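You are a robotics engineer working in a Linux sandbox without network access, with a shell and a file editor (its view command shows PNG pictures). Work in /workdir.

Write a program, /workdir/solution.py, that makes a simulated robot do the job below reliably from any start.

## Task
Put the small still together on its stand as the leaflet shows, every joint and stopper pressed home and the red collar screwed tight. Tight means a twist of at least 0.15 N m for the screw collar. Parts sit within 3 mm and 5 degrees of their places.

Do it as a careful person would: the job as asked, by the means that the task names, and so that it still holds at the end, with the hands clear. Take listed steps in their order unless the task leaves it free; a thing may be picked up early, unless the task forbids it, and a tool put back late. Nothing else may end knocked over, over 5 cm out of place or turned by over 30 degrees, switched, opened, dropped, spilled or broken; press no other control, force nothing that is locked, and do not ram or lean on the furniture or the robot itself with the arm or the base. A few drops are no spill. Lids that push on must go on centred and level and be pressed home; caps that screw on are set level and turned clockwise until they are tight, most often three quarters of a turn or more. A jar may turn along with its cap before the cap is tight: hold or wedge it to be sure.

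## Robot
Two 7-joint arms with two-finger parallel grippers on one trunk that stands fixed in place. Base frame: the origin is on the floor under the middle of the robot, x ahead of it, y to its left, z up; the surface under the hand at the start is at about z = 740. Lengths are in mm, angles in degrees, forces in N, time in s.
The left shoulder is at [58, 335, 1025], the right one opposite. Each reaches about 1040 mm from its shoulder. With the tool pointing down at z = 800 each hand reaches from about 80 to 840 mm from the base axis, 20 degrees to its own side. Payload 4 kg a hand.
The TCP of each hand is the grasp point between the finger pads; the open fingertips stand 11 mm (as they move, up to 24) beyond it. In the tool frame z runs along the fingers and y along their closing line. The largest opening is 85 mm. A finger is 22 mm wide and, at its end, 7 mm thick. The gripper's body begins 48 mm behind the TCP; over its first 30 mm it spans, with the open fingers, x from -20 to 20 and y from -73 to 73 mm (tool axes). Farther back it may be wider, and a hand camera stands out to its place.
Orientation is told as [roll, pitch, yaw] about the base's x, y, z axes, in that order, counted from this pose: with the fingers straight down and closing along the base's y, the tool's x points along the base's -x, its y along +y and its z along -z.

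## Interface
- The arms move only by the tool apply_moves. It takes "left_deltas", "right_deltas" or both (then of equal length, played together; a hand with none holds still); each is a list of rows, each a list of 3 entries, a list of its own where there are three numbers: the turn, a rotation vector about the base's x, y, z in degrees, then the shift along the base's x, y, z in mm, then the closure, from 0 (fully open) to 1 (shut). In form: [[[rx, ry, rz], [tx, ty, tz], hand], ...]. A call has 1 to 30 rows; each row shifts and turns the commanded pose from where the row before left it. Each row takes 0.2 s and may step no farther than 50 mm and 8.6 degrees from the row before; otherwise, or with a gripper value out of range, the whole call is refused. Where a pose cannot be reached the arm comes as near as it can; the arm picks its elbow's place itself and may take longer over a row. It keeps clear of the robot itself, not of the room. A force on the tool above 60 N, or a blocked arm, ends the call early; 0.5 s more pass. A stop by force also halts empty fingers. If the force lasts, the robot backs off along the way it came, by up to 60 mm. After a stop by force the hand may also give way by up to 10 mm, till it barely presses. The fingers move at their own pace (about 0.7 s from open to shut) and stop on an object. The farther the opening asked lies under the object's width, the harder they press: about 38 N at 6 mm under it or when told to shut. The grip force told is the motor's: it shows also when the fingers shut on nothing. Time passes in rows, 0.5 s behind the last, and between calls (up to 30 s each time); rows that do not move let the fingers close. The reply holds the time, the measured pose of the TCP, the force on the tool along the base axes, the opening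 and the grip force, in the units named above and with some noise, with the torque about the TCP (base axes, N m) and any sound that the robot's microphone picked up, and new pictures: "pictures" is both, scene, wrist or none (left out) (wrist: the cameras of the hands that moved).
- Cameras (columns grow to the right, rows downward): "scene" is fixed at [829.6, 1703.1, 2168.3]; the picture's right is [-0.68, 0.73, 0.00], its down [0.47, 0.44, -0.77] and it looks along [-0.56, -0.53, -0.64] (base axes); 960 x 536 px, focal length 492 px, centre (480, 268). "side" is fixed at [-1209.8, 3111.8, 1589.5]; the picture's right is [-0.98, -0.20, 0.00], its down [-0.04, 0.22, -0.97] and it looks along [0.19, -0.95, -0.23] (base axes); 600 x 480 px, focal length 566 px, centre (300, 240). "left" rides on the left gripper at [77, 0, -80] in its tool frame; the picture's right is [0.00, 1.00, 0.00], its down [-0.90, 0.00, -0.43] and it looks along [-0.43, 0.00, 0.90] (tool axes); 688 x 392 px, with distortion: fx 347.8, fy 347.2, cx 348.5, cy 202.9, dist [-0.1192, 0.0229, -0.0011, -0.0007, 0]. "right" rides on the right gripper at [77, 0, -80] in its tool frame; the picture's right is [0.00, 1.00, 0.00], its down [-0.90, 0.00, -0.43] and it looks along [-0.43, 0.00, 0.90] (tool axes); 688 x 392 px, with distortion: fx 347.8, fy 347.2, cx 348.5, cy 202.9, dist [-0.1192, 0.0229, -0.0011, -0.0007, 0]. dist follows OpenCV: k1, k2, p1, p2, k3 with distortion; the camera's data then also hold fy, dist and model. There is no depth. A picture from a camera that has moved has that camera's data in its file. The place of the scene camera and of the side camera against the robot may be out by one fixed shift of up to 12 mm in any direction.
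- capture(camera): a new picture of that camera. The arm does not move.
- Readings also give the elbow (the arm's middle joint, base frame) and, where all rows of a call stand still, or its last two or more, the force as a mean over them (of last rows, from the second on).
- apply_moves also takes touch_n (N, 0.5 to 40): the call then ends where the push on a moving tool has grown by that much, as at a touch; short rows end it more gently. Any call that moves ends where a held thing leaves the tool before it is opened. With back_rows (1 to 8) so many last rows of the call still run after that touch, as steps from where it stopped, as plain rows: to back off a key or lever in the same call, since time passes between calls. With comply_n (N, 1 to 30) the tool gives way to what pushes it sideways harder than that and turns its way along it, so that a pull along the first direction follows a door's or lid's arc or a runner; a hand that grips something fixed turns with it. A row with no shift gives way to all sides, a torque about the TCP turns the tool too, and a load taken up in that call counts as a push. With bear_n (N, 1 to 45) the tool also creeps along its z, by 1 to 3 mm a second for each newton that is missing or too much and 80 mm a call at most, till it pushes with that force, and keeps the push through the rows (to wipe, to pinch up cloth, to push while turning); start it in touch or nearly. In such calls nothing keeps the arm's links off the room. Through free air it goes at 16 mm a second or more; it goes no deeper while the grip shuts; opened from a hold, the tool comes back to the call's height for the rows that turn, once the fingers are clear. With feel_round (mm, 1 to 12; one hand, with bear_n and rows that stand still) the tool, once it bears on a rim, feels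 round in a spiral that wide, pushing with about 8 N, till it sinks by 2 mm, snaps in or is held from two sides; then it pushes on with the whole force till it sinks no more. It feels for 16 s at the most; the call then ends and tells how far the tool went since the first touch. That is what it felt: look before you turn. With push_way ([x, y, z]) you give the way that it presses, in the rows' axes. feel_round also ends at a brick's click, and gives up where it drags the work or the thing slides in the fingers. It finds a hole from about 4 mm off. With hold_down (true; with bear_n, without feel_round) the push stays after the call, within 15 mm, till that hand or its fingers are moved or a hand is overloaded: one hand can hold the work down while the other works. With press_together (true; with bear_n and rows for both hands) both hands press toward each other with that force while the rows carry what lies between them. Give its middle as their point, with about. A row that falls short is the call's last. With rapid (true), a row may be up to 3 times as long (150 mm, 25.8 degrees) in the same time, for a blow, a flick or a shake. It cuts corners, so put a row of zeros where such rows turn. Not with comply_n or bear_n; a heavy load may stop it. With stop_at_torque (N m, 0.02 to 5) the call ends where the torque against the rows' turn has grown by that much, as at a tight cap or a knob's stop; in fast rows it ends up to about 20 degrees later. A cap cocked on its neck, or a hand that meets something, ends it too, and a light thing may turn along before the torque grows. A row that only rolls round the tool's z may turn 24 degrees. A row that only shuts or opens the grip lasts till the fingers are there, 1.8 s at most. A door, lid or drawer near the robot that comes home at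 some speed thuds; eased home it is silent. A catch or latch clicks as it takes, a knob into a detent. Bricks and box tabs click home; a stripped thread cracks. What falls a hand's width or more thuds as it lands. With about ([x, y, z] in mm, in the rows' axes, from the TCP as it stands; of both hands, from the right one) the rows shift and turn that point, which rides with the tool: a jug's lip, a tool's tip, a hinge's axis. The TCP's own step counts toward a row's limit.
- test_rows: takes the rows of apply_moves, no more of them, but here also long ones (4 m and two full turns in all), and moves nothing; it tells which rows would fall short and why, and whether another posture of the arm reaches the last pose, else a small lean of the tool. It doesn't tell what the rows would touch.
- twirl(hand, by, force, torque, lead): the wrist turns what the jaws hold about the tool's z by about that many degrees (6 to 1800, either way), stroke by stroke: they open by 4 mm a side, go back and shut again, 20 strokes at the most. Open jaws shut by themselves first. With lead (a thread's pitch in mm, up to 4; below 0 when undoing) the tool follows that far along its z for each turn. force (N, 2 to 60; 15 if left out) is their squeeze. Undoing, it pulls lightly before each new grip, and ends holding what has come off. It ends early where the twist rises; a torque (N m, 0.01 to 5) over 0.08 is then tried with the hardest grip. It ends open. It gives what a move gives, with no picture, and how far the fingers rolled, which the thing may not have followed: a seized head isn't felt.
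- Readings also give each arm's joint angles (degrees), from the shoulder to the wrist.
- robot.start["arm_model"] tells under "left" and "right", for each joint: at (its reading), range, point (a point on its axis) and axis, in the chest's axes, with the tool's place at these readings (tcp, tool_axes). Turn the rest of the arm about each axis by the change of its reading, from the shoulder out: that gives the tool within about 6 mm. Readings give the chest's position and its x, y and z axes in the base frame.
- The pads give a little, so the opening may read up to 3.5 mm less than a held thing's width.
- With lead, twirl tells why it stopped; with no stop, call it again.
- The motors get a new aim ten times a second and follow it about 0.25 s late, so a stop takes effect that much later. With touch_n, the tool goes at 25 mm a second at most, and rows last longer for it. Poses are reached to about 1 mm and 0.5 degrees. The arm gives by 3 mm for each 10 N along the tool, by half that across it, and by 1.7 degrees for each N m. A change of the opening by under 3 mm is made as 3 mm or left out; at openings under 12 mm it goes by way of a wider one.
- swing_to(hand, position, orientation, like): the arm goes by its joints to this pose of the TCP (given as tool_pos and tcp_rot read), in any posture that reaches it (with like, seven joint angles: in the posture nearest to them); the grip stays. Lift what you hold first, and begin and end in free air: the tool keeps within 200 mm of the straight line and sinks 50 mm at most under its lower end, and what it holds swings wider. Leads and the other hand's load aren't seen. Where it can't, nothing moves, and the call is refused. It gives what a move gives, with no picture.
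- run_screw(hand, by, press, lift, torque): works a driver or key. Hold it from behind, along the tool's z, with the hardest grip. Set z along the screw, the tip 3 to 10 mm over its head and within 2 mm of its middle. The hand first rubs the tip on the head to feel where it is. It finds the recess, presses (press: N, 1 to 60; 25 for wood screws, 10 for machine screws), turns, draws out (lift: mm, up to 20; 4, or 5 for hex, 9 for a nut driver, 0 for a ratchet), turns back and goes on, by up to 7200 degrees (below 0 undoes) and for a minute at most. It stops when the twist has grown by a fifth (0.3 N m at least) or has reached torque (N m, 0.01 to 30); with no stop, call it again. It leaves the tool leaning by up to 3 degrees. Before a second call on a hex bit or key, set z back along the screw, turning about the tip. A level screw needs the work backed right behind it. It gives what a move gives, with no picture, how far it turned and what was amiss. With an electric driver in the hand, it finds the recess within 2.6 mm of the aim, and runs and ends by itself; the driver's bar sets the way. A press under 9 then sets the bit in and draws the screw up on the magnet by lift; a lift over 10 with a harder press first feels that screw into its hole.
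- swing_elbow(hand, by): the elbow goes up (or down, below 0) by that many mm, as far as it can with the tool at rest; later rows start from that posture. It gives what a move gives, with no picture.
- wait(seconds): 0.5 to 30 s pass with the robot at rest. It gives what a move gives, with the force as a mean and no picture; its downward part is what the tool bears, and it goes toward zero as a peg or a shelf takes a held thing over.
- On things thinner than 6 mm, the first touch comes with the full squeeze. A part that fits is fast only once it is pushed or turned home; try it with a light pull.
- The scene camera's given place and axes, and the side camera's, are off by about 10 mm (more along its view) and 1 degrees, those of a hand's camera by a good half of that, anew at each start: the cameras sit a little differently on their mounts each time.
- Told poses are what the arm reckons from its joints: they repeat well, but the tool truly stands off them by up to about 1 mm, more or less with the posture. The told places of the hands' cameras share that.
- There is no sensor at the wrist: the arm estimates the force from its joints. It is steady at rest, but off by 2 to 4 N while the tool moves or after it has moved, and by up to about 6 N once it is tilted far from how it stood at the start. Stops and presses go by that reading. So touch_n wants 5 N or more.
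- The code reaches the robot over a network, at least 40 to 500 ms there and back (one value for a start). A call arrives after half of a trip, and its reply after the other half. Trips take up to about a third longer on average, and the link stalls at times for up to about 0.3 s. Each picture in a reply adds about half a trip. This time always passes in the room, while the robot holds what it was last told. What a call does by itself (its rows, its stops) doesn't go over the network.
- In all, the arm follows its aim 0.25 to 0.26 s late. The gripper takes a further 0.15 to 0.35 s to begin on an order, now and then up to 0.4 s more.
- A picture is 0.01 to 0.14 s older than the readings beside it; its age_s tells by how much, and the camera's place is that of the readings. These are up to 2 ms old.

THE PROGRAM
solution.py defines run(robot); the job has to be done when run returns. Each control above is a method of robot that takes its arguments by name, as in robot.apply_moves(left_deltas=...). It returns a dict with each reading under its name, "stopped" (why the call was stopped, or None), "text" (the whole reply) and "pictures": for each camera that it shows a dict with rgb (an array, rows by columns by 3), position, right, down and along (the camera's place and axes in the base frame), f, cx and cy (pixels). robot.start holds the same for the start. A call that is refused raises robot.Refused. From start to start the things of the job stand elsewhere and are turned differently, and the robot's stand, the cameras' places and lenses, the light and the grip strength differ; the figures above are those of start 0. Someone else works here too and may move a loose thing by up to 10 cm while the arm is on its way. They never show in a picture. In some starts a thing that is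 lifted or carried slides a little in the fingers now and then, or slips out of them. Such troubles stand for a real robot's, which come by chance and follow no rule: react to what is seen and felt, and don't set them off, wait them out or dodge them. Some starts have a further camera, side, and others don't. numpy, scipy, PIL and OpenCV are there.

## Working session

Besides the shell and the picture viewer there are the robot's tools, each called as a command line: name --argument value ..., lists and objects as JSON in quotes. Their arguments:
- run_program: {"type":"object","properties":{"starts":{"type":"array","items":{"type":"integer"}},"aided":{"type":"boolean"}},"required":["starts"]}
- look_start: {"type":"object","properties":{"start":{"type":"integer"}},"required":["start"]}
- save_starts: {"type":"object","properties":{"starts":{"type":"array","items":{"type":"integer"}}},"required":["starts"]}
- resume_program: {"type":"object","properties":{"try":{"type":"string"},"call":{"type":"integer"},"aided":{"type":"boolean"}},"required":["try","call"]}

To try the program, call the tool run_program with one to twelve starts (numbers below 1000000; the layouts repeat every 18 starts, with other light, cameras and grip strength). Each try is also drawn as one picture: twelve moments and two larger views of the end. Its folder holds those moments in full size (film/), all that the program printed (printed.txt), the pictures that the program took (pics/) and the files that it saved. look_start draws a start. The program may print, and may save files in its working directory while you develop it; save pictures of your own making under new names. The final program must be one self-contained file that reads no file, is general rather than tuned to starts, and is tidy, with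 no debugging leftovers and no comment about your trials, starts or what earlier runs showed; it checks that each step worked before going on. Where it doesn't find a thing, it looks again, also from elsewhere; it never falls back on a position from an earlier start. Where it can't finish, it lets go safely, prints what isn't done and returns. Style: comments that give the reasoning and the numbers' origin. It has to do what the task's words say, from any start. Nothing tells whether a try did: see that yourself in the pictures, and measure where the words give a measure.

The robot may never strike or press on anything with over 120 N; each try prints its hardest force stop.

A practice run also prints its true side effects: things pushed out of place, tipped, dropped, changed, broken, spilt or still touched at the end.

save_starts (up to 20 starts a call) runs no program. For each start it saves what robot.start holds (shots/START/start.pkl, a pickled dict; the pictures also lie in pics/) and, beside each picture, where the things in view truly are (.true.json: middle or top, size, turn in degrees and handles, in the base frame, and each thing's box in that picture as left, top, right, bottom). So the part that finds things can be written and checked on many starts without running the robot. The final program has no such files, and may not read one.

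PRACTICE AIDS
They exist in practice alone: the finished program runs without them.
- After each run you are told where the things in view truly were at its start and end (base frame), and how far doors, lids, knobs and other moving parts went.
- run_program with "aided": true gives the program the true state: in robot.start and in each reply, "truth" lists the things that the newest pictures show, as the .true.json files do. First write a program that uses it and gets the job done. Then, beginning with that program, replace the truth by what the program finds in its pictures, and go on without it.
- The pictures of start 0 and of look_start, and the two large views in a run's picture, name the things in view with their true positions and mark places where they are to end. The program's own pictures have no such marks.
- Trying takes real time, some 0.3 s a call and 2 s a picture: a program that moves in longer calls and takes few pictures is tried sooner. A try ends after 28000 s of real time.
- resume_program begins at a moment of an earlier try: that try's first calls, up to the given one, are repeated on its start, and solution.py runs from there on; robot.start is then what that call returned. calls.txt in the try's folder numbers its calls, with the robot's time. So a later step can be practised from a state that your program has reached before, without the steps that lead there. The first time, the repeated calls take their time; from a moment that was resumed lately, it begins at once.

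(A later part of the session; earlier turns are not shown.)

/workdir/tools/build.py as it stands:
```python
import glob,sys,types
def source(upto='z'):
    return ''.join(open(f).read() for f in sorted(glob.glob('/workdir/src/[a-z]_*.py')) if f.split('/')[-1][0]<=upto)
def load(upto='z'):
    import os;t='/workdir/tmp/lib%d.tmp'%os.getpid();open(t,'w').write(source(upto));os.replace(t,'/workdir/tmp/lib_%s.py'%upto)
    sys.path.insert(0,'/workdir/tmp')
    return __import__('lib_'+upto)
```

View /workdir/runs/026_start318/film.png

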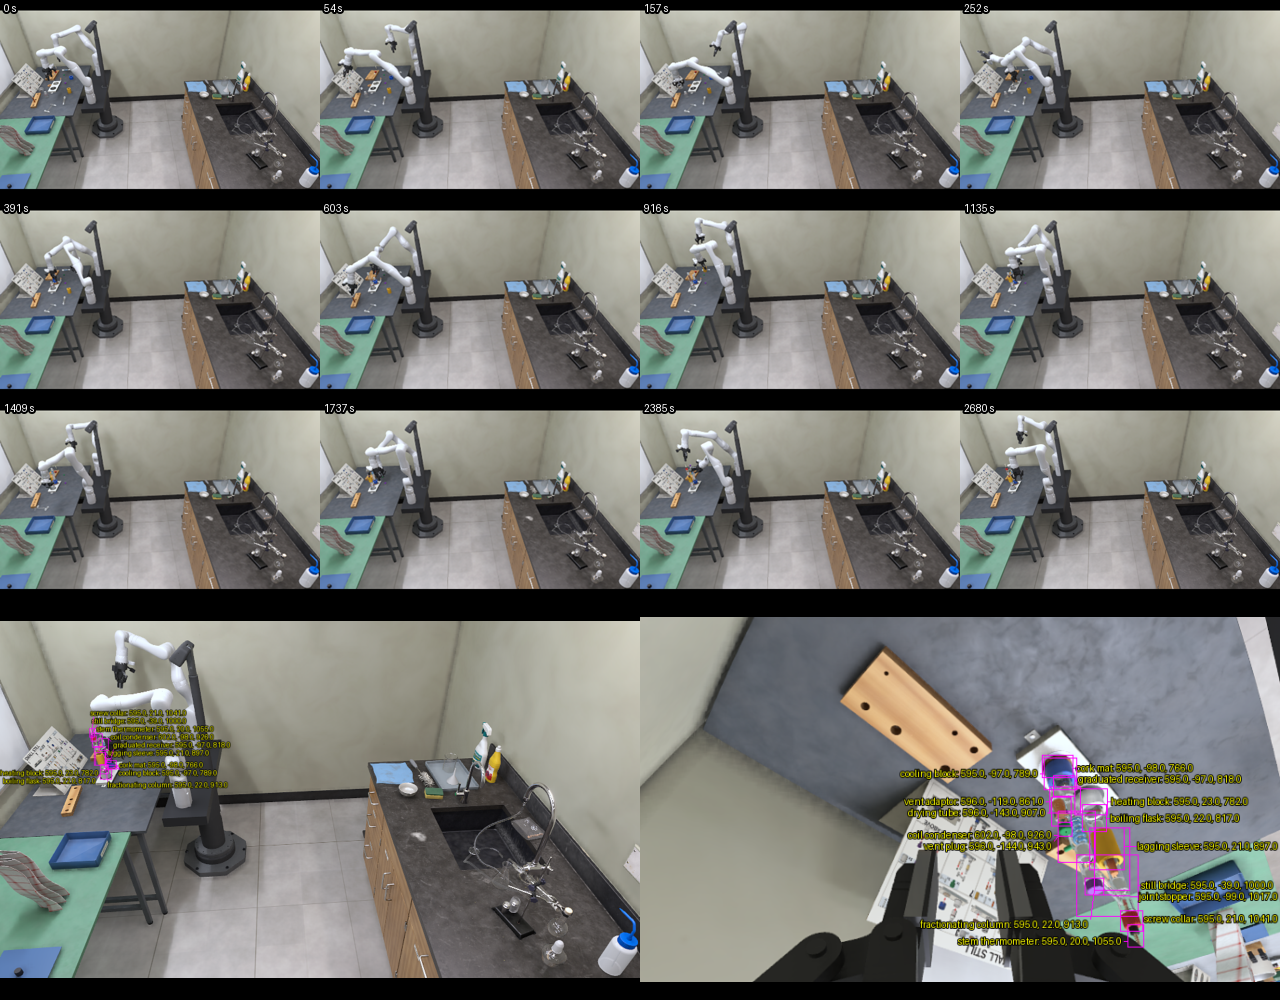

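```bash
cd /workdir && tail -130 runs/026_start318/calls.txt | awk '{printf "%s | ", $0} NR%6==0 {print ""}'; echo; cat runs/026_start318/printed.txt; ls runs/025_start300 | head; ls runs/025_start300 | wc -l
```

```text
1092 2387.3 s swing_to | 1093 2387.4 s capture | 1094 2391.3 s swing_to | 1095 2394.8 s swing_to | 1096 2396.2 s swing_to | 1097 2396.3 s capture | 
1098 2400.3 s swing_to | 1099 2402.8 s swing_to | 1100 2402.9 s capture | 1101 2405.1 s swing_to | 1102 2408.5 s swing_to | 1103 2410.7 s swing_to | 
1104 2413.7 s swing_to | 1105 2413.8 s capture | 1106 2416.7 s swing_to | 1107 2419.4 s swing_to | 1108 2422.2 s swing_to | 1109 2423.8 s swing_to | 
1110 2423.9 s capture | 1111 2433.3 s apply_moves | 1112 2437.7 s swing_to | 1113 2441.2 s swing_to | 1114 2443.4 s swing_to | 1115 2444.6 s swing_to | 
1116 2448.6 s apply_moves | 1117 2449.8 s apply_moves | 1118 2451.2 s apply_moves | 1119 2452.4 s apply_moves | 1120 2453.2 s apply_moves | 1121 2456.7 s apply_moves | 
1122 2459.8 s swing_to | 1123 2462.4 s swing_to | 1124 2465.0 s swing_to | 1125 2465.1 s capture | 1126 2468.0 s swing_to | 1127 2471.1 s swing_to | 
1128 2473.2 s swing_to | 1129 2473.3 s capture | 1130 2477.2 s swing_to | 1131 2481.0 s swing_to | 1132 2483.4 s swing_to | 1133 2483.5 s capture | 
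1134 2485.3 s apply_moves | 1135 2489.0 s swing_to | 1136 2492.6 s swing_to | 1137 2496.1 s swing_to | 1138 2499.7 s swing_to | 1139 2502.0 s swing_to | 
1140 2503.7 s swing_to | 1141 2508.4 s apply_moves | 1142 2509.6 s apply_moves | 1143 2511.5 s apply_moves | 1144 2512.5 s apply_moves | 1145 2513.3 s apply_moves | 
1146 2515.3 s apply_moves | 1147 2518.2 s swing_to | 1148 2520.7 s swing_to | 1149 2523.0 s swing_to | 1150 2525.5 s swing_to | 1151 2527.2 s swing_to | 
1152 2527.3 s capture | 1153 2530.7 s swing_to | 1154 2534.1 s swing_to | 1155 2537.3 s swing_to | 1156 2540.5 s swing_to | 1157 2542.4 s swing_to | 
1158 2542.5 s capture | 1159 2544.4 s swing_to | 1160 2546.3 s swing_to | 1161 2549.2 s swing_to | 1162 2552.0 s swing_to | 1163 2552.1 s capture | 
1164 2553.5 s apply_moves | 1165 2554.6 s swing_to | 1166 2558.6 s apply_moves | 1167 2560.0 s apply_moves | 1168 2562.0 s apply_moves | 1169 2563.2 s apply_moves | 
1170 2564.1 s apply_moves | 1171 2566.1 s apply_moves | 1172 2569.4 s swing_to | 1173 2572.2 s swing_to | 1174 2575.1 s swing_to | 1175 2577.6 s swing_to | 
1176 2577.7 s capture | 1177 2581.7 s swing_to | 1178 2585.2 s swing_to | 1179 2588.7 s swing_to | 1180 2590.8 s swing_to | 1181 2590.9 s capture | 
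1182 2594.7 s swing_to | 1183 2597.1 s swing_to | 1184 2599.5 s swing_to | 1185 2599.6 s capture | 1186 2601.0 s apply_moves | 1187 2602.0 s swing_to | 
1188 2606.0 s apply_moves | 1189 2607.2 s apply_moves | 1190 2609.0 s apply_moves | 1191 2610.2 s apply_moves | 1192 2611.0 s apply_moves | 1193 2613.0 s apply_moves | 
1194 2616.5 s swing_to | 1195 2619.4 s swing_to | 1196 2622.1 s swing_to | 1197 2624.7 s swing_to | 1198 2624.8 s capture | 1199 2628.8 s swing_to | 
1200 2632.0 s swing_to | 1201 2635.3 s swing_to | 1202 2638.5 s swing_to | 1203 2641.4 s swing_to | 1204 2643.8 s swing_to | 1205 2643.9 s capture | 
1206 2645.7 s swing_to | 1207 2649.2 s swing_to | 1208 2652.7 s swing_to | 1209 2652.8 s capture | 1210 2654.2 s apply_moves | 1211 2655.2 s swing_to | 
1212 2659.2 s apply_moves | 1213 2660.4 s apply_moves | 1214 2662.4 s apply_moves | 1215 2664.0 s apply_moves | 1216 2666.0 s apply_moves | 1217 2669.2 s swing_to | 
1218 2672.3 s swing_to | 1219 2675.2 s swing_to | 1220 2677.3 s swing_to | 1221 2679.6 s swing_to | 
Stopped: the still wasn't seen to stand true. Not done: setting the still true.
calls.txt
film.png
printed.txt
s0059.pkl
s0093.pkl
s0130.pkl
s0165.pkl
s0201.pkl
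s0240.pkl
s0276.pkl
199
```

```bash
cd /workdir && ls shots | tr '\n' ' '; python - <<'E'
import json,glob
for s in (5,6,12,13):
    f=sorted(glob.glob(f'/workdir/shots/{s}/pics/*.true.json'))
    d=json.load(open(f[0]));print(s,d.keys())
    T={}
    for g in f:
        for t in json.load(open(g))['things']: T[t['name']]=t
    print(list(T))
    for n in T:
        if 'stand' in n or 'place' in n: print(T[n])
E
ls start0 start0/pics; cat tools/mk.py; cat tmp/dbg.py
```

```text
0 1 10 11 12 13 14 15 16 17 2 3 4 5 6 7 8 9 5 dict_keys(['time_s', 'things'])
['heating block', 'boiling flask', 'copper gauze roll', 'lagging sleeve', 'cork mat', 'cooling block', 'graduated receiver', 'sealing bush', 'stem thermometer', 'fractionating column', 'vent adaptor', 'coil condenser', 'drying tube', 'vent plug', 'still bridge', 'screw collar']
6 dict_keys(['time_s', 'things'])
['heating block', 'boiling flask', 'copper gauze roll', 'lagging sleeve', 'cork mat', 'cooling block', 'graduated receiver', 'sealing bush', 'stem thermometer', 'fractionating column', 'vent adaptor', 'coil condenser', 'drying tube', 'vent plug', 'still bridge', 'screw collar']
12 dict_keys(['time_s', 'things'])
['heating block', 'boiling flask', 'copper gauze roll', 'lagging sleeve', 'cork mat', 'cooling block', 'graduated receiver', 'sealing bush', 'stem thermometer', 'fractionating column', 'vent adaptor', 'coil condenser', 'drying tube', 'vent plug', 'still bridge', 'screw collar']
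13 dict_keys(['time_s', 'things'])
['heating block', 'boiling flask', 'copper gauze roll', 'lagging sleeve', 'cork mat', 'cooling block', 'graduated receiver', 'sealing bush', 'stem thermometer', 'fractionating column', 'vent adaptor', 'coil condenser', 'drying tube', 'vent plug', 'still bridge', 'screw collar']
start0:
pics

start0/pics:
000_left.json
000_left.png
000_right.json
000_right.png
000_scene.json
000_scene.png
000_side.json
000_side.png
"mk.py [extra files] [state.pkl ...]"
import sys,os,base64,zlib;sys.path.insert(0,'/workdir/tools')
import build
R={}
for f in sys.argv[1:]:
    if f.endswith('.pkl'):
        n=int(f[-8:-4]);t=[float(l.split()[1]) for l in open(os.path.dirname(f)+'/calls.txt') if l.split()[0]==str(n)][0]
        R[t]=base64.b64encode(zlib.compress(open(f,'rb').read()))
src=build.source('z')+''.join(open(f).read() for f in sys.argv[1:] if f.endswith('.py'))+('RESUME=%r\n'%R if R else '')
compile(src,'solution.py','exec');open('/workdir/solution.py','w').write(src)

import pickle,time,re,base64,zlib
TRUE={"heating block":"heating block","cork mat":"cork mat","flask":"boiling flask","cooling block":"cooling block","column":"fractionating column","receiver":"graduated receiver","gauze":"copper gauze roll","adaptor":"vent adaptor","sleeve":"lagging sleeve","condenser":"coil condenser","drying tube":"drying tube","bridge":"still bridge","plug":"vent plug","bush":"sealing bush","stopper":"joint stopper","collar":"screw collar","thermometer":"stem thermometer"}
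TRUTH={};CALLS=[0];JOB=[];START={};CLOCK=[0];FINE=False
np.set_printoptions(precision=1,suppress=True,linewidth=200)
def say(*a):
    t=' '.join('%.2f'%x if isinstance(x,(float,np.floating)) else re.sub(r'\s+',' ',str(x)).replace('[ ','[').replace('-0. ','0 ').replace('. ',' ').replace('.]',']') for x in a if x is not None)
    with open('say.txt','a') as f: f.write('%d %s%s\n'%(CALLS[0],t,'' if t[0]==' ' else ' @%d'%CLOCK[0]))
def off(name,T):
    t=TRUTH.get(TRUE.get(name))
    if t: return 'err%s t%s'%(carry(T,[PARTS[name].middle])[0]-t['centre'],t.get('tilt'))
class Spy:
    def __init__(s,r): s.r=r;s.start={**START,**r.start};s.Refused=r.Refused
    def __getattr__(s,n):
        def f(**k):
            try: r=getattr(s.r,n)(**k)
            except s.r.Refused as e: say('  refused',n,str(e));raise
            CALLS[0]+=1;CLOCK[0]=r.get('clock',CLOCK[0])
            tr=r.get('truth') or []
            for t in (tr['things'] if isinstance(tr,dict) else tr): TRUTH[t['name']]=t
            odd=[l for l in r['text'].split('\n') if l and not re.match(r'(left|right)[_ ]|clock|chest|taken|stops so far|stopped in row \d+ \(\w+ hand\): the force on the tool changed by as',l)]
            if odd and n!='capture' and n!='twirl': say('  note',' | '.join(odd)[:200])
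            with open('text.txt','a') as f: f.write('#%d %s %s\n%s\n'%(CALLS[0],n,{a:b for a,b in k.items() if 'deltas' not in a and a not in('position','orientation','like')},r['text']))
            return r
        return f
_view=Arm.view
def view(self):
    v=_view(self)
    if JOB:
        j=JOB[0];v.call=CALLS[0]
        pickle.dump(dict(side=self.side,lens=v.lens,told=v.told,gap=v.gap,grey=self.eye.grey,mount=self.eye.mount,shift=self.eye.shift,places=dict(j.places),fitted=list(j.fitted),truth=dict(TRUTH),jpg=cv2.imencode('.jpg',v.rgb,[1,96,cv2.IMWRITE_JPEG_SAMPLING_FACTOR,cv2.IMWRITE_JPEG_SAMPLING_FACTOR_444])[1],
            arms=[(a.T,a.q,a.gap,a.holds,a.grip) for a in j.arms]),open('v%04d.pkl'%CALLS[0],'wb'))
    return v
Arm.view=view
_press=Arm.press
def press(self,force,give,step=3.0):
    out,z0,rows=[],self.T[2,3],self.rows
    def logged(*a,**k):
        r=rows(*a,**k);out.append('%.1f:%.0f'%(self.T[2,3]-z0,self.force[2]));side.append(self.force[:2]);return r
    self.rows,side=logged,[]
    try: return _press(self,force,give,1.5 if FINE else step)
    finally: del self.rows;say('  press',' '.join(out),side[-2] if len(side)>1 else None)
Arm.press=press
def wrap_log(name):
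    f=getattr(Job,name)
    def g(self,*a,**k):
        before=dict(self.places);r=f(self,*a,**k)
        ch=[n for n in PARTS if (n in before)!=(n in self.places) or n in before and np.abs(before[n]-self.places[n]).max()>0.01]
        def bad(n):
            t=TRUTH.get(TRUE[n]);return not t or np.linalg.norm(carry(self.places[n],[PARTS[n].middle])[0]-t['centre'])>3.5
        if len(ch)>8: ch=[n for n in ch if n not in self.places or TRUTH and bad(n)]
        say(name,[x for x in a if isinstance(x,str)],'; '.join('%s %s'%(n,'%s t%d %s'%(carry(self.places[n],[PARTS[n].middle])[0].round(),angle_between(self.places[n][:3,2],Z),off(n,self.places[n]) or '') if n in self.places else 'gone') for n in ch),'missing',sorted(self.missing()));return r
    setattr(Job,name,g)
wrap_log('take_stock');wrap_log('inspect')
_advance=Job.advance
def advance(self,step):
    if not any(a.holds for a in self.arms):
        pickle.dump(dict(start={k:v for k,v in START.items() if k!='pictures' and k!='truth'},places=self.places,fitted=self.fitted,arms=[(a.eye.mount,a.eye.shift,a.eye.grey,a.lag,a.closure) for a in self.arms],calls=CALLS[0]),open('s%04d.pkl'%CALLS[0],'wb'))
    return _advance(self,step)
Job.advance=advance
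_init=Job.__init__
def init(self,robot): _init(self,robot);JOB.append(self)
Job.__init__=init
_run=run
def run(robot):
    import traceback
    if 'RESUME' in globals():
        S=pickle.loads(zlib.decompress(base64.b64decode(RESUME[min(RESUME,key=lambda t:abs(t-robot.start['clock']))])));START.update(S['start']);CALLS[0]=S['calls']
        K=Kinematics.__init__;Kinematics.__init__=lambda s,start,side:K(s,S['start'],side)
        def prepare(self):
            self.places,self.fitted=S['places'],S['fitted'];self.room=room_round(self.places['stand'][:3,3]);self.unfound=self.missing();self.home=set(self.fitted)
            for a,x in zip(self.arms,S['arms']): a.eye.mount,a.eye.shift,a.eye.grey,a.lag,a.closure=x
            for a in self.arms: a.set_gap(OPEN*(1-a.closure))
            if 'patch' in globals(): patch(self)
        Job.prepare=prepare;_do=Job.do;Job.do=lambda s,step:None if step.name in s.home else _do(s,step)
    else: START.update(robot.start)
    try: _run(Spy(robot))
    except Exception: say(traceback.format_exc()[-700:]);print(traceback.format_exc()[-300:])
    print('cpu',round(time.process_time()),'calls',CALLS[0],'fitted',len(JOB[0].fitted))
```

```bash
cd /workdir && grep -h -A1 -E "^ *(\S+ )? *still|true up" runs/025_start30[0-9]/say.txt runs/025_start310/say.txt | grep -E "still|true up" | cut -c1-230 | head -80
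```

```text
1004  still 0.66 [3.2 -2.5 0.5] 0.73 [0.1 -3.5 -2.1] 0.81 [0.2 -3.4 0.1]
1004  true up -3.42 3.07
1029  still 0.67 [1.6 -1.7 1.9] 0.74 [0 -3.1 -1.1] 0.76 [-0.7 -3.5 0.6]
1029  true up -3.33 1.53
1052  still 0.70 [1.2 -1.7 1.4] 0.44 [0 -2.7 -0.1] 0.79 [-0.5 -2.8 0.4]
1052  true up -2.74 1.14
951  still 0.68 [0.1 -0.9 1.7] 0.62 [1.3 -2.1 -0.8] 0.77 [1.7 -2.9 0.5]
951  true up -2.51 -1.23
971  still 0.67 [0.8 -1.3 2.1] 0.46 [2.2 -1.9 0.1] 0.76 [2 -2.7 0.9]
971  true up -2.30 -1.39
1029  still 0.61 [1 -1.6 1.4] 0.59 [-1.1 -2.3 -1.1] 0.80 [0.1 -2.5 0.5]
1029  true up -2.41 2.06
1047  still 0.62 [-0.5 -2.9 1 ] 0.66 [-0.6 -2.7 -1.4] 0.79 [0.2 -2.9 0.4]
1047  true up -2.79 0.14
1070  still 0.61 [-0.5 -1.5 1.1] 0.35 [-0.1 -1.9 -0.2] 0.85 [0.1 -2.2 0.6]
1070  true up -2.04 -0.38
978  still 0.60 [0.7 -2.6 0.7] 0.56 [0.2 -3.8 -1.6] 0.72 [0.3 -3.5 -0.2]
978  true up -3.67 0.54
1004  still 0.60 [0.6 -2.6 0.8] 0.39 [1.3 -2.5 -1.7] 0.79 [0.3 -2.5 0 ]
1004  true up -2.50 -0.73
1111  still 0.62 [0.7 -3.3 1.7] 0.62 [0 -3.3 -1.5] 0.77 [0.2 -3 0.2]
1111  true up -3.16 0.70
1141  still 0.52 [0.6 -2.2 2.1] 0.48 [0.7 -1.6 -0.8] 0.73 [0.4 -1.8 -0.1]
1141  true up -1.72 -0.12
1018  still 0.60 [1.8 -0.5 2.1] 0.72 [0.4 -1.7 -0.9] 0.81 [-0.1 -1.9 0.8]
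1018  true up -1.81 1.41
965  still 0.63 [-1.4 -1.8 1.7] 0.51 [-0.3 -2.2 -0.9] 0.80 [0.7 -2.5 0.7]
965  true up -2.35 -1.13
990  still 0.59 [-1.7 -1.3 1.6] 0.34 [0.4 -1.6 -1.4] 0.78 [0.6 -1.7 0.8]
990  true up -1.67 -2.08
1012  still 0.59 [-1.2 -0.9 1.9] 0.60 [-0.4 -1.3 -0.9] 0.79 [1 -1.9 0.8]
1012  true up -1.58 -0.83
1032  still 0.69 [-1.4 -1.3 0.7] 0.67 [0.4 -2.3 -1.8] 0.80 [-0.1 -2.3 -0.1]
1032  true up -2.30 -1.75
1055  still 0.72 [-1.4 -1.5 0.9] 0.63 [-0.6 -2.3 -1.4] 0.73 [0 -2.4 0.3]
1055  true up -2.34 -0.84
1033  still 0.72 [1.2 -1.7 1.8] 0.67 [0.7 -2.9 -1.2] 0.77 [0.3 -2.8 0.6]
1033  true up -2.88 0.46
1054  still 0.72 [1.1 -0.8 1.7] 0.47 [0 -1.4 -1.2] 0.81 [0.2 -1.7 0.7]
1054  true up -1.56 1.04
930  still 0.64 [1.3 -2.2 1.2] 0.57 [0.2 -2.6 -1.6] 0.76 [0.7 -2.8 0.4]
930  true up -2.67 1.07
953  still 0.63 [1.2 -1.1 1.3] 0.41 [-0.8 -1 -0.1] 0.77 [0.3 -0.8 0.3]
953  true up -0.88 1.97
973  still 0.61 [0 -1.3 1.7] 0.70 [-0.2 -2.3 -1.4] 0.79 [0.3 -2.3 0.7]
973  true up -2.28 0.20
964  still 0.70 [0.2 -2.6 0.6] 0.71 [0.8 -2.9 -1.2] 0.75 [0.6 -2.7 0.3]
964  true up -2.82 -0.58
986  still 0.66 [0.4 -2.7 1.4] 0.47 [0.6 -2.7 -0.9] 0.58 [0.7 -2.4 0.2]
986  true up -2.56 -0.18
```

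View /workdir/start0/pics/000_left.png

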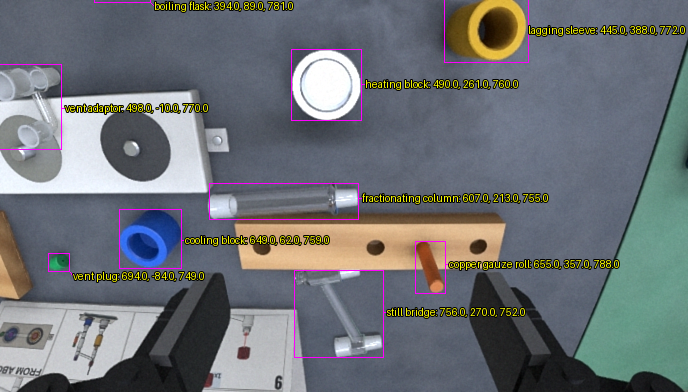

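```bash
cd /workdir && python - <<'E'
import pickle,glob,numpy as np
np.set_printoptions(precision=2,suppress=True)
for s in range(300,311):
    f=sorted(glob.glob(f'runs/025_start{s}/s*.pkl'))[-1];d=pickle.load(open(f,'rb'));print(s,d['places']['stand'][:3,3])
E
ls runs | sed 's/_.*//' | sort | uniq -c | tr '\n' ' '; ls runs/024*203* | head -3; ls tmp | tr '\n' ' '
```

```text
300 [594.79 -36.64 740.  ]
301 [544.53 -87.81 739.99]
302 [544.55 -87.25 740.  ]
303 [594.  -38.3 740. ]
304 [595.41 112.23 740.  ]
305 [645.1  113.78 740.  ]
306 [544.27  12.72 739.99]
307 [595.72  63.59 740.  ]
308 [544.15  12.65 739.99]
309 [544.12 -87.56 740.  ]
310 [545.11  62.83 740.  ]
      1 002       1 003       1 004       2 005      12 006       1 007       1 008       3 009       4 010       1 011       1 012       1 013       1 014      12 015      12 016      12 017      12 018       1 019       1 020      12 021       1 022      12 023      12 024      12 025      12 026 calls.txt
film.png
printed.txt
a1.txt a2.txt allsurv.py b_010_start0.pkl b_010_start12.pkl b_010_start13.pkl b_010_start8.pkl b_015_start19.pkl b_015_start20.pkl b_015_start21.pkl b_015_start25.pkl b_015_start26.pkl b_015_start27.pkl b_015_start28.pkl b_015_start31.pkl b_015_start32.pkl b_015_start33.pkl b_015_start34.pkl b_015_start35.pkl brown.py cal.pkl clear.py cork.py cork2.py d1.py dbg.py e1.py e2.py e9.py exp.py exp1.py exp2.py f1.txt f12.txt f13.txt f2.txt f3.txt f8.txt fa.txt fake5.out fb.txt final_025.py final_026.py fix.pkl fl.py fsum.py fx.py h.py hold.py k.py k2.py k3.py lib_x.py lib_z.py m.png m0.png m1.png m2.png m3.png m_015_start21.png m_015_start32.png o.txt o0.txt o1.txt o2.txt ov.py p.py p2.py pl_0.pkl pl_12.pkl pl_13.pkl pl_19.pkl pl_20.pkl pl_21.pkl pl_25.pkl pl_26.pkl pl_27.pkl pl_28.pkl pl_31.pkl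 pl_32.pkl pl_33.pkl pl_34.pkl pl_35.pkl pl_8.pkl poses.pkl poses2.pkl q70.pkl rack.py reach.py ring.py ring2.py sc.py src_010 src_015 src_016 src_017 src_018 src_021 src_023 src_024 src_025 src_026 t.py t1.py t10.py t11.py t12.py t13.py t14.py t15.py t16.py t17.py t18.py t19.py t19.txt t2.py t20.py t21.py t22.py t23.py t24.py t24_a_0.pkl t24_a_1.pkl t24_b_0.pkl t24_b_1.pkl t25.py t26.py t27.py t28.py t29.py t3.py t30.py t31.py t32.py t33.out t33.py t34.py t4.py t5.py t6.py t7.py t8.py t9.py tr.py u1.py u10.py u11.py u12.py u2.py u3.py u4.py u5.py u6.py u7.py u8.py u9.py 
```

```bash
cd /workdir; for d in runs/007* runs/008* runs/011* runs/012* runs/013* runs/014* runs/019* runs/020* runs/022* runs/024* runs/025* runs/026*; do echo "$d $(stat -c %y $d/solution.py | cut -c12-19) $(stat -c %y $d/printed.txt | cut -c12-19) $(head -1 $d/calls.txt | cut -c1-80) .. $(tail -1 $d/calls.txt)"; done
```

```text
runs/007_start0 10:38:09 10:39:33 1 0.1 s capture .. 43 70.0 s apply_moves
runs/008_start12 11:01:49 11:18:21 1 3.4 s swing_to .. 405 991.2 s apply_moves
runs/011_start0 14:02:05 14:16:56 1 3.4 s swing_to .. 433 799.4 s capture
runs/012_start0 14:18:20 14:32:15 1 3.4 s swing_to .. 684 1267.4 s capture
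runs/013_start0 14:46:04 15:00:50 1 3.4 s swing_to .. 952 1831.7 s apply_moves
runs/014_start0 15:04:57 15:27:14 1 3.4 s swing_to .. 1062 1965.0 s capture
runs/019_start78 21:23:29 21:43:33 1 2.6 s swing_to .. 813 1477.2 s swing_to
runs/020_start78 21:45:21 21:51:45 1 2.6 s swing_to .. 832 1500.0 s swing_to
runs/022_start91 00:12:17 01:14:24 1 3.3 s swing_to .. 1290 3035.5 s swing_to
runs/024_start200 02:54:02 03:41:06 1 3.3 s swing_to .. 866 1892.7 s capture
runs/024_start201 02:55:24 03:50:59 1 2.4 s swing_to .. 854 2110.1 s capture
runs/024_start202 02:54:02 03:41:53 1 2.2 s swing_to .. 809 2149.1 s capture
runs/024_start203 02:55:30 03:41:54 1 2.3 s swing_to .. 814 1961.1 s capture
runs/024_start204 02:55:30 03:41:42 1 2.4 s swing_to .. 844 1866.7 s capture
runs/024_start205 02:54:39 03:41:03 1 2.4 s swing_to .. 796 1870.2 s capture
runs/024_start206 02:54:46 03:45:18 1 2.8 s swing_to .. 752 1978.7 s capture
runs/024_start207 02:55:28 03:41:17 1 2.9 s swing_to .. 784 1923.3 s capture
runs/024_start209 02:54:01 03:40:08 1 2.7 s swing_to .. 866 1854.2 s capture
runs/024_start210 02:54:03 03:41:32 1 2.7 s swing_to .. 880 1907.0 s capture
runs/024_start212 02:54:44 03:42:29 1 2.4 s swing_to .. 854 1953.4 s capture
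runs/024_start213 02:54:41 03:44:14 1 3.0 s swing_to .. 889 1989.8 s capture
runs/025_start300 04:04:30 05:01:51 1 2.4 s swing_to .. 1057 2220.6 s swing_to
runs/025_start301 04:05:31 04:52:57 1 2.3 s swing_to .. 976 1989.4 s swing_to
runs/025_start302 04:04:58 05:09:07 1 2.7 s swing_to .. 1075 2281.0 s swing_to
runs/025_start303 04:04:29 04:57:00 1 2.0 s swing_to .. 1010 2081.1 s swing_to
runs/025_start304 04:05:30 05:16:49 1 2.4 s swing_to .. 1148 2624.4 s swing_to
runs/025_start305 04:05:32 05:00:43 1 3.0 s swing_to .. 1025 2077.2 s swing_to
runs/025_start306 04:04:58 05:07:39 1 2.7 s swing_to .. 1016 2202.2 s swing_to
runs/025_start307 04:04:59 05:06:33 1 2.2 s swing_to .. 1060 2195.2 s swing_to
runs/025_start308 04:05:00 05:01:13 1 2.9 s swing_to .. 1060 2229.1 s swing_to
runs/025_start309 04:05:29 04:55:50 1 2.2 s swing_to .. 977 2199.7 s swing_to
runs/025_start310 04:04:30 04:55:30 1 3.1 s swing_to .. 994 2071.4 s swing_to
runs/025_start311 04:04:29 04:52:22 1 2.2 s swing_to .. 1130 2141.8 s swing_to
runs/026_start311 05:32:25 06:51:40 1 2.9 s swing_to .. 961 2120.4 s swing_to
runs/026_start312 05:31:35 06:53:21 1 2.5 s swing_to .. 1038 2270.4 s swing_to
runs/026_start313 05:32:22 06:53:23 1 2.6 s swing_to .. 997 2164.0 s swing_to
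runs/026_start314 05:31:35 06:49:38 1 2.8 s swing_to .. 881 2154.0 s swing_to
runs/026_start315 05:30:48 07:05:48 1 2.4 s swing_to .. 1061 2612.3 s swing_to
runs/026_start316 05:30:49 06:46:58 1 2.7 s swing_to .. 878 1818.8 s swing_to
runs/026_start317 05:30:49 07:05:36 1 2.7 s swing_to .. 1047 2590.0 s swing_to
runs/026_start318 05:30:49 07:11:52 1 2.6 s swing_to .. 1221 2679.6 s swing_to
runs/026_start319 05:32:25 06:51:18 1 2.8 s swing_to .. 1022 2143.5 s swing_to
runs/026_start320 05:32:20 06:58:21 1 2.8 s swing_to .. 1105 2561.0 s swing_to
runs/026_start321 05:31:37 07:15:43 1 3.3 s swing_to .. 1146 2934.1 s swing_to
runs/026_start322 05:31:35 07:00:09 1 3.7 s swing_to .. 1033 2452.2 s swing_to
```

```bash
cd /workdir && for s in 300 304 308 310; do echo == $s; awk '/ still /{f=1} f' runs/025_start$s/say.txt | cut -c1-200; done; echo; grep -h -E " still |true up" runs/02[134]*/say.txt | cut -c1-260 | head -90
```

```text
== 300
1004  still 0.66 [3.2 -2.5 0.5] 0.73 [0.1 -3.5 -2.1] 0.81 [0.2 -3.4 0.1]
1004  true up -3.42 3.07
1004  holder drying tube right 2.16 32.36 [-7.2 -7.2 52.5] 22 [0.9 0.4 0 ]
1011  grip 22.00 [0.1 1.2 2.2]
1015  refused swing_to it found no way there; nothing moved
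1029  still 0.67 [1.6 -1.7 1.9] 0.74 [0 -3.1 -1.1] 0.76 [-0.7 -3.5 0.6]
1029  true up -3.33 1.53
1029  holder bridge right 0.18 11.31 [57.9 0 51.3] 12.00 [-1 0 0]
1037  grip 13.10 [1.2 0.4 2.5]
1052  still 0.70 [1.2 -1.7 1.4] 0.44 [0 -2.7 -0.1] 0.79 [-0.5 -2.8 0.4]
1052  true up -2.74 1.14
== 304
1111  still 0.62 [0.7 -3.3 1.7] 0.62 [0 -3.3 -1.5] 0.77 [0.2 -3 0.2]
1111  true up -3.16 0.70
1111  holder bridge left 0.79 18.71 [58 3.2 50.9] 12.00 [-1 0.1 -0.3]
1121  grip 13.60 [1.3 -1 1.3]
1141  still 0.52 [0.6 -2.2 2.1] 0.48 [0.7 -1.6 -0.8] 0.73 [0.4 -1.8 -0.1]
1141  true up -1.72 -0.12
== 308
1033  still 0.72 [1.2 -1.7 1.8] 0.67 [0.7 -2.9 -1.2] 0.77 [0.3 -2.8 0.6]
1033  true up -2.88 0.46
1033  holder bridge right 0.23 11.31 [57.9 0 51.3] 12.00 [-1 0 0]
1039  grip 13.10 [1.8 0.7 1.2]
1054  still 0.72 [1.1 -0.8 1.7] 0.47 [0 -1.4 -1.2] 0.81 [0.2 -1.7 0.7]
1054  true up -1.56 1.04
== 310
964  still 0.70 [0.2 -2.6 0.6] 0.71 [0.8 -2.9 -1.2] 0.75 [0.6 -2.7 0.3]
964  true up -2.82 -0.58
964  holder bridge right 0.63 11.31 [57.9 0 51.3] 12.00 [-1 0 0]
970  grip 13.20 [0.1 0.5 0.6]
986  still 0.66 [0.4 -2.7 1.4] 0.47 [0.6 -2.7 -0.9] 0.58 [0.7 -2.4 0.2]
986  true up -2.56 -0.18

953  still 0.63 [3.1 -1.5 1.4] err[-0.1 -0.6 -0.5] t0 0.75 [1.2 -2.6 -1.7] err[0 -0.7 -0.8] t1 0.81 [0.9 -2.5 0 ] err[-0.3 -0.5 -0.7] t1
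953  true up -2.53 1.89
974  still 0.68 [2 -1.1 1.8] err[-0.2 -0.2 0 ] t0 0.74 [0.7 -2.2 -1.4] err[-0.4 -0.3 -0.5] t1 0.80 [0.1 -2.4 0.3] err[0 -0.5 -0.4] t1
974  true up -2.32 1.28
946  still 0.66 [2.8 -2.3 2 ] err[-0.9 0.4 0.1] t0 0.68 [-0.5 -3.3 -1 ] err[-1.3 -0.6 -0.1] t1 0.80 [-0.3 -3 0.5] err[-1 0.6 -0.2] t1
946  true up -3.15 3.37
967  still 0.69 [0 -2.5 1.4] err[0.3 0.1 -0.4] t0 0.73 [0.2 -3 -1.6] err[0.5 -0.3 -0.7] t1 0.79 [0.4 -2.6 0.3] err[-0.4 1.1 -0.5] t1
967  true up -2.79 -0.16
989  still 0.63 [-0.2 -2.6 1.4] err[0 -1 -0.4] t0 0.51 [0.3 -2.7 -1.1] err[-0.4 -0.1 -0.2] t1 0.80 [0 -2.6 0.1] err[-0.7 0.1 -0.6] t1
989  true up -2.65 -0.55
1055  still 0.53 [-1.4 -1.8 1.3] err[0.1 -0.6 -0.6] t1 0.51 [-0.6 -3.2 -1.8] err[-0.1 0 -0.9] t1 0.68 [-0.1 -3.7 -0.2] err[-0.6 -0.5 -0.9] t1
1055  true up -3.48 -0.84
1077  still 0.66 [-1.4 -1.9 2.1] err[0.1 -0.7 0.3] t1 0.34 [-0.9 -2.5 0.5] err[-0.4 -0.3 1.4] t0 0.72 [0.4 -2.2 0.8] err[-0.2 0 0.1] t0
1077  true up -2.37 -0.46
1011  still 0.64 [1.1 -2 1.8] err[0.3 0.4 0 ] t0 0.69 [-0.2 -3.3 -1 ] err[0 0 -0.1] t1 0.78 [-0.1 -3.7 0.7] err[0.1 -0.3 0 ] t1
1011  true up -3.50 1.24
1045  still 0.61 [1.5 -2.2 1.4] err[-0.2 -0.8 -0.4] t0 0.47 [0.3 -3.3 -0.9] err[0.5 -0.9 0 ] t1 0.71 [0.3 -3.3 0.4] err[0.5 -0.9 -0.3] t1
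1045  true up -3.27 1.25
1076  still 0.63 [2 -2.5 1.5] err[0.2 -1.1 -0.3] t0 0.52 [0.1 -3 -0.8] err[0.3 -0.7 0.1] t1 0.70 [0.4 -3.4 0.6] err[0.6 -1 -0.1] t1
1076  true up -3.18 1.88
1107  still 0.67 [2 -2.5 2 ] err[0.2 -1.2 0.1] t0 0.46 [-0.2 -3.3 -0.7] err[0 -1 0.1] t1 0.73 [0.2 -3.1 0.7] err[0.4 -0.7 0 ] t1
1107  true up -3.21 2.20
892  still 0.72 [1.7 -1.8 1 ] err[-0.1 1.1 -0.8] t1 0.57 [-0.7 -2.7 -1.6] err[-0.5 0.2 -0.7] t1 0.76 [0.3 -2.9 0.2] err[-0.5 1 -0.5] t1
892  true up -2.79 2.40
912  still 0.72 [1.3 -2.2 0.8] err[-0.5 0.7 -1 ] t1 0.65 [0.3 -2.7 -1.5] err[-0.5 0.2 -0.6] t0 0.77 [0.7 -2.9 0.2] err[-1.1 0 -0.5] t0
912  true up -2.82 0.96
931  still 0.69 [0.6 -2.1 1.2] err[-1.2 0.8 -0.6] t1 0.38 [-0.7 -2.3 -1.2] err[-1.5 0.6 -0.3] t1 0.83 [1 -2.6 0.3] err[-0.8 0.3 -0.4] t1
931  true up -2.46 1.30
900  still 0.68 [-0.2 -1.6 1.5] err[0.5 1 -0.3] t0 0.73 [0.1 -2.4 -1 ] err[0.8 0.2 -0.1] t1 0.81 [-0.3 -2.4 0.7] err[0.4 0.2 0 ] t1
900  true up -2.41 -0.31
922  still 0.68 [-0.5 -1.1 1.6] err[0.2 0.5 -0.2] t0 0.56 [0.2 -1.6 -1.1] err[-0.1 1 -0.2] t1 0.80 [-0.3 -2 0.6] err[0.4 0.7 -0.1] t1
922  true up -1.76 -0.71
917  still 0.72 [3.9 -2 1.6] err[0.2 0.4 -0.3] t1 0.69 [0.4 -3 -0.8] err[-0.4 -0.6 0.1] t1 0.76 [0.4 -3.4 0.8] err[-0.4 -1 0.1] t1
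917  true up -3.22 3.51
937  still 0.77 [1.4 -2.1 1.6] err[0.6 -0.6 -0.3] t1 0.69 [0.6 -3.4 -0.7] err[-0.2 -1 0.2] t1 0.77 [0.2 -3.3 1.2] err[-0.5 0.1 0.5] t1
937  true up -3.38 0.81
962  still 0.71 [1.5 -2.3 1.3] err[0.7 -0.8 -0.6] t1 0.61 [-0.3 -2.9 -1.1] err[-0.1 -0.5 -0.2] t1 0.73 [0.2 -3.2 0.8] err[-0.6 -0.7 0 ] t1
962  true up -3.02 1.82
983  still 0.60 [2.5 -3.1 1.6] err[0.7 -1.7 -0.2] t0 0.46 [0.1 -3.1 0 ] err[0.3 -0.6 0.9] t1 0.75 [0.4 -3.5 1.1] err[-0.4 -1 0.3] t1
983  true up -3.27 2.39
935  still 0.63 [0.3 -1.7 1.4] err[1.3 0.7 -0.5] t0 0.59 [0.4 -2.4 -1.3] err[0.4 0.9 -0.4] t0 0.74 [-0.3 -3.4 0.2] err[0.8 -0.1 -0.5] t1
935  true up -2.93 -0.10
960  still 0.72 [-0.3 -1.3 1.4] err[0.8 0.1 -0.4] t0 0.45 [-1 -2 -0.9] err[0 0.4 -0.1] t1 0.71 [-1 -2.1 0.8] err[0.1 0.3 0.1] t1
960  true up -2.01 0.74
939  still 0.59 [1.6 -0.5 1.9] err[0.7 0.8 0 ] t0 0.57 [-0.4 -2.5 -0.8] err[-0.4 0.9 0.1] t1 0.77 [-1 -3.9 0.1] err[0.1 -0.5 -0.6] t1
939  true up -3.20 2.04
962  still 0.69 [1.2 -2.1 1.1] err[1.3 -0.7 -0.8] t1 0.69 [0.8 -3.5 -1.5] err[0.9 -0.1 -0.6] t1 0.78 [-0.2 -3.1 0.6] err[0.9 0.2 -0.1] t1
962  true up -3.31 0.39
990  still 0.66 [0.6 -1.8 0.9] err[0.6 -0.4 -1 ] t0 0.52 [-0.8 -2.3 -1.2] err[0.3 0.1 -0.3] t1 0.77 [-0.4 -2.6 0.7] err[0.7 -0.2 0 ] t1
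990  true up -2.42 1.31
964  still 0.71 [1.8 -1.4 2.1] err[-0.2 0.5 0.2] t2 0.61 [0.1 -2.4 -1.2] err[0.1 0.6 -0.3] t1 0.78 [-0.6 -2.7 0.8] err[-0.6 0.3 0.1] t1
964  true up -2.54 1.72
985  still 0.72 [1.4 -1.6 2 ] err[0.4 0.4 0.1] t2 0.72 [0.7 -2.2 -0.9] err[-0.3 0.8 0 ] t1 0.80 [-0.3 -2.5 0.7] err[-0.3 0.5 0 ] t1
985  true up -2.34 0.74
913  still 0.60 [2.9 -1.7 0.5] err[0.4 -0.4 -1.3] t1 0.67 [0 -1.9 -1.8] err[0.6 0.4 -0.9] t1 0.76 [0.5 -1.8 -0.3] err[0.1 0.5 -1 ] t1
913  true up -1.87 2.82
933  still 0.63 [-0.3 -2.3 1.1] err[0.3 0.1 -0.7] t2 0.56 [0.1 -1.8 -0.3] err[0.6 0.5 0.6] t1 0.75 [0.7 -1.8 0.1] err[0.2 0.5 -0.6] t1
933  true up -1.82 -0.33
918  still 0.64 [1.1 -1.6 1.2] err[-0.2 0.3 -0.6] t1 0.60 [0.2 -1.8 -1.5] err[-0.1 0.2 -0.6] t0 0.73 [0.2 -2.5 0.3] err[-0.1 -0.5 -0.4] t0
918  true up -2.13 0.90
661 !! no hand can get over that part of the still @1241
662 !! no hand can get over that part of the still @1241
663 !! no hand can get over that part of the still @1241
664 !! no hand can get over that part of the still @1241
665 !! no hand can get over that part of the still @1241
666 !! no hand can get over that part of the still @1241
666 Traceback (most recent call last): File "solution.py", line 2361, in run job.do(step) ~~~~~~^^^^^^ File "solution.py", line 2320, in do raise troubles[-1] if troubles else Trouble(f"the {step.name} couldn't be fitted") File "solution.py", line 2313, in do 
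1010  still 0.73 [2.8 -1.8 0.7] err[-0.4 0.3 -1.1] t1 0.74 [0.3 -1.7 -1.2] err[0.1 1.4 -1.3] t0 0.78 [0.5 -1.7 0.3] err[0.2 1.5 -0.4] t0
1010  true up -1.70 2.51
1032  still 0.76 [1.8 -1.4 1.1] err[-0.5 0.7 -0.7] t1 0.69 [0.7 -1.6 -0.4] err[-0.6 0.5 -0.5] t0 0.81 [0.5 -1.8 0.4] err[0.3 1.3 -0.3] t0
1032  true up -1.70 1.09
1064  still 0.51 [1.3 -2.5 1.2] err[0.4 -1.6 -0.6] t1 0.50 [-0.1 -2.7 -1.3] err[0 -0.8 -0.4] t1 0.65 [-1.4 -3.2 0.4] err[-1.3 -1.3 -0.4] t1
1064  true up -2.94 1.44
1090  still 0.44 [1.4 -0.8 2.3] err[0.5 0.1 0.5] t0 0.40 [-0.3 -1.7 -0.2] err[-0.2 0.2 0.7] t1 0.62 [0.5 -0.4 0.7] err[0.6 1.5 0 ] t1
1090  true up -1.06 1.68
1009  still 0.61 [-2.9 -2 2.1] err[1.1 1.4 0.3] t1 0.69 [-0.4 -2.9 0 ] err[0.5 0.6 0.9] t1 0.77 [-0.4 -3.2 1.3] err[0.6 1.2 0.6] t1
1009  true up -3.03 -2.44
1032  still 0.64 [-4.8 -1.5 2.5] err[0.2 0.9 0.6] t0 0.66 [-2.3 -2.4 0.1] err[0.7 1 1 ] t1 0.74 [-0.4 -2.7 1.4] err[0.6 0.7 0.7] t1
1032  true up -2.54 -2.49
1053  still 0.69 [-3.5 -1.6 2.2] err[0.4 0.8 0.3] t0 0.66 [-2.7 -2.4 0 ] err[0.3 1.1 0.9] t1 0.77 [-0.4 -2.4 1.5] err[0.6 1.1 0.8] t1
1053  true up -2.35 -0.84
985  still 0.69 [3.7 -1.6 2 ] err[0.7 0 0.1] t1 0.62 [0.1 -2.6 -0.4] err[0.1 0 0.4] t0 0.80 [0.3 -2.6 0.8] err[0.3 0 0.1] t0
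985  true up -2.62 3.64
1006  still 0.66 [-1 -2.7 1.9] err[0 -0.1 0 ] t1 0.69 [-0.4 -2.5 -0.7] err[-0.4 0.1 0.2] t0 0.79 [-0.2 -3.2 0.6] err[-0.2 0.4 -0.2] t0
1006  true up -2.86 -0.54
1033  still 0.48 [-1.2 -1.4 2 ] err[0.8 0.2 0.1] t1 0.30 [0.4 -2.2 -1.3] err[0.4 0.4 -0.4] t1 0.67 [0.1 -2.5 1 ] err[0.1 0.1 0.3] t1
1033  true up -2.37 -1.64
984  still 0.60 [1.7 -0.3 2.3] err[1.3 0 0.5] t0 0.43 [0.7 -2.2 -0.4] err[0.3 0.1 0.5] t1 0.75 [0.9 -2.6 1.1] err[0.6 -0.3 0.4] t1
984  true up -2.41 1.01
1015  still 0.42 [0.3 -1.4 1.4] err[-0.1 -1 -0.4] t0 0.33 [-1.4 -1.9 -1.1] err[-0.7 -0.5 -0.2] t1 0.71 [-0.8 -2.5 0.7] err[-0.1 -1.2 0 ] t1
```

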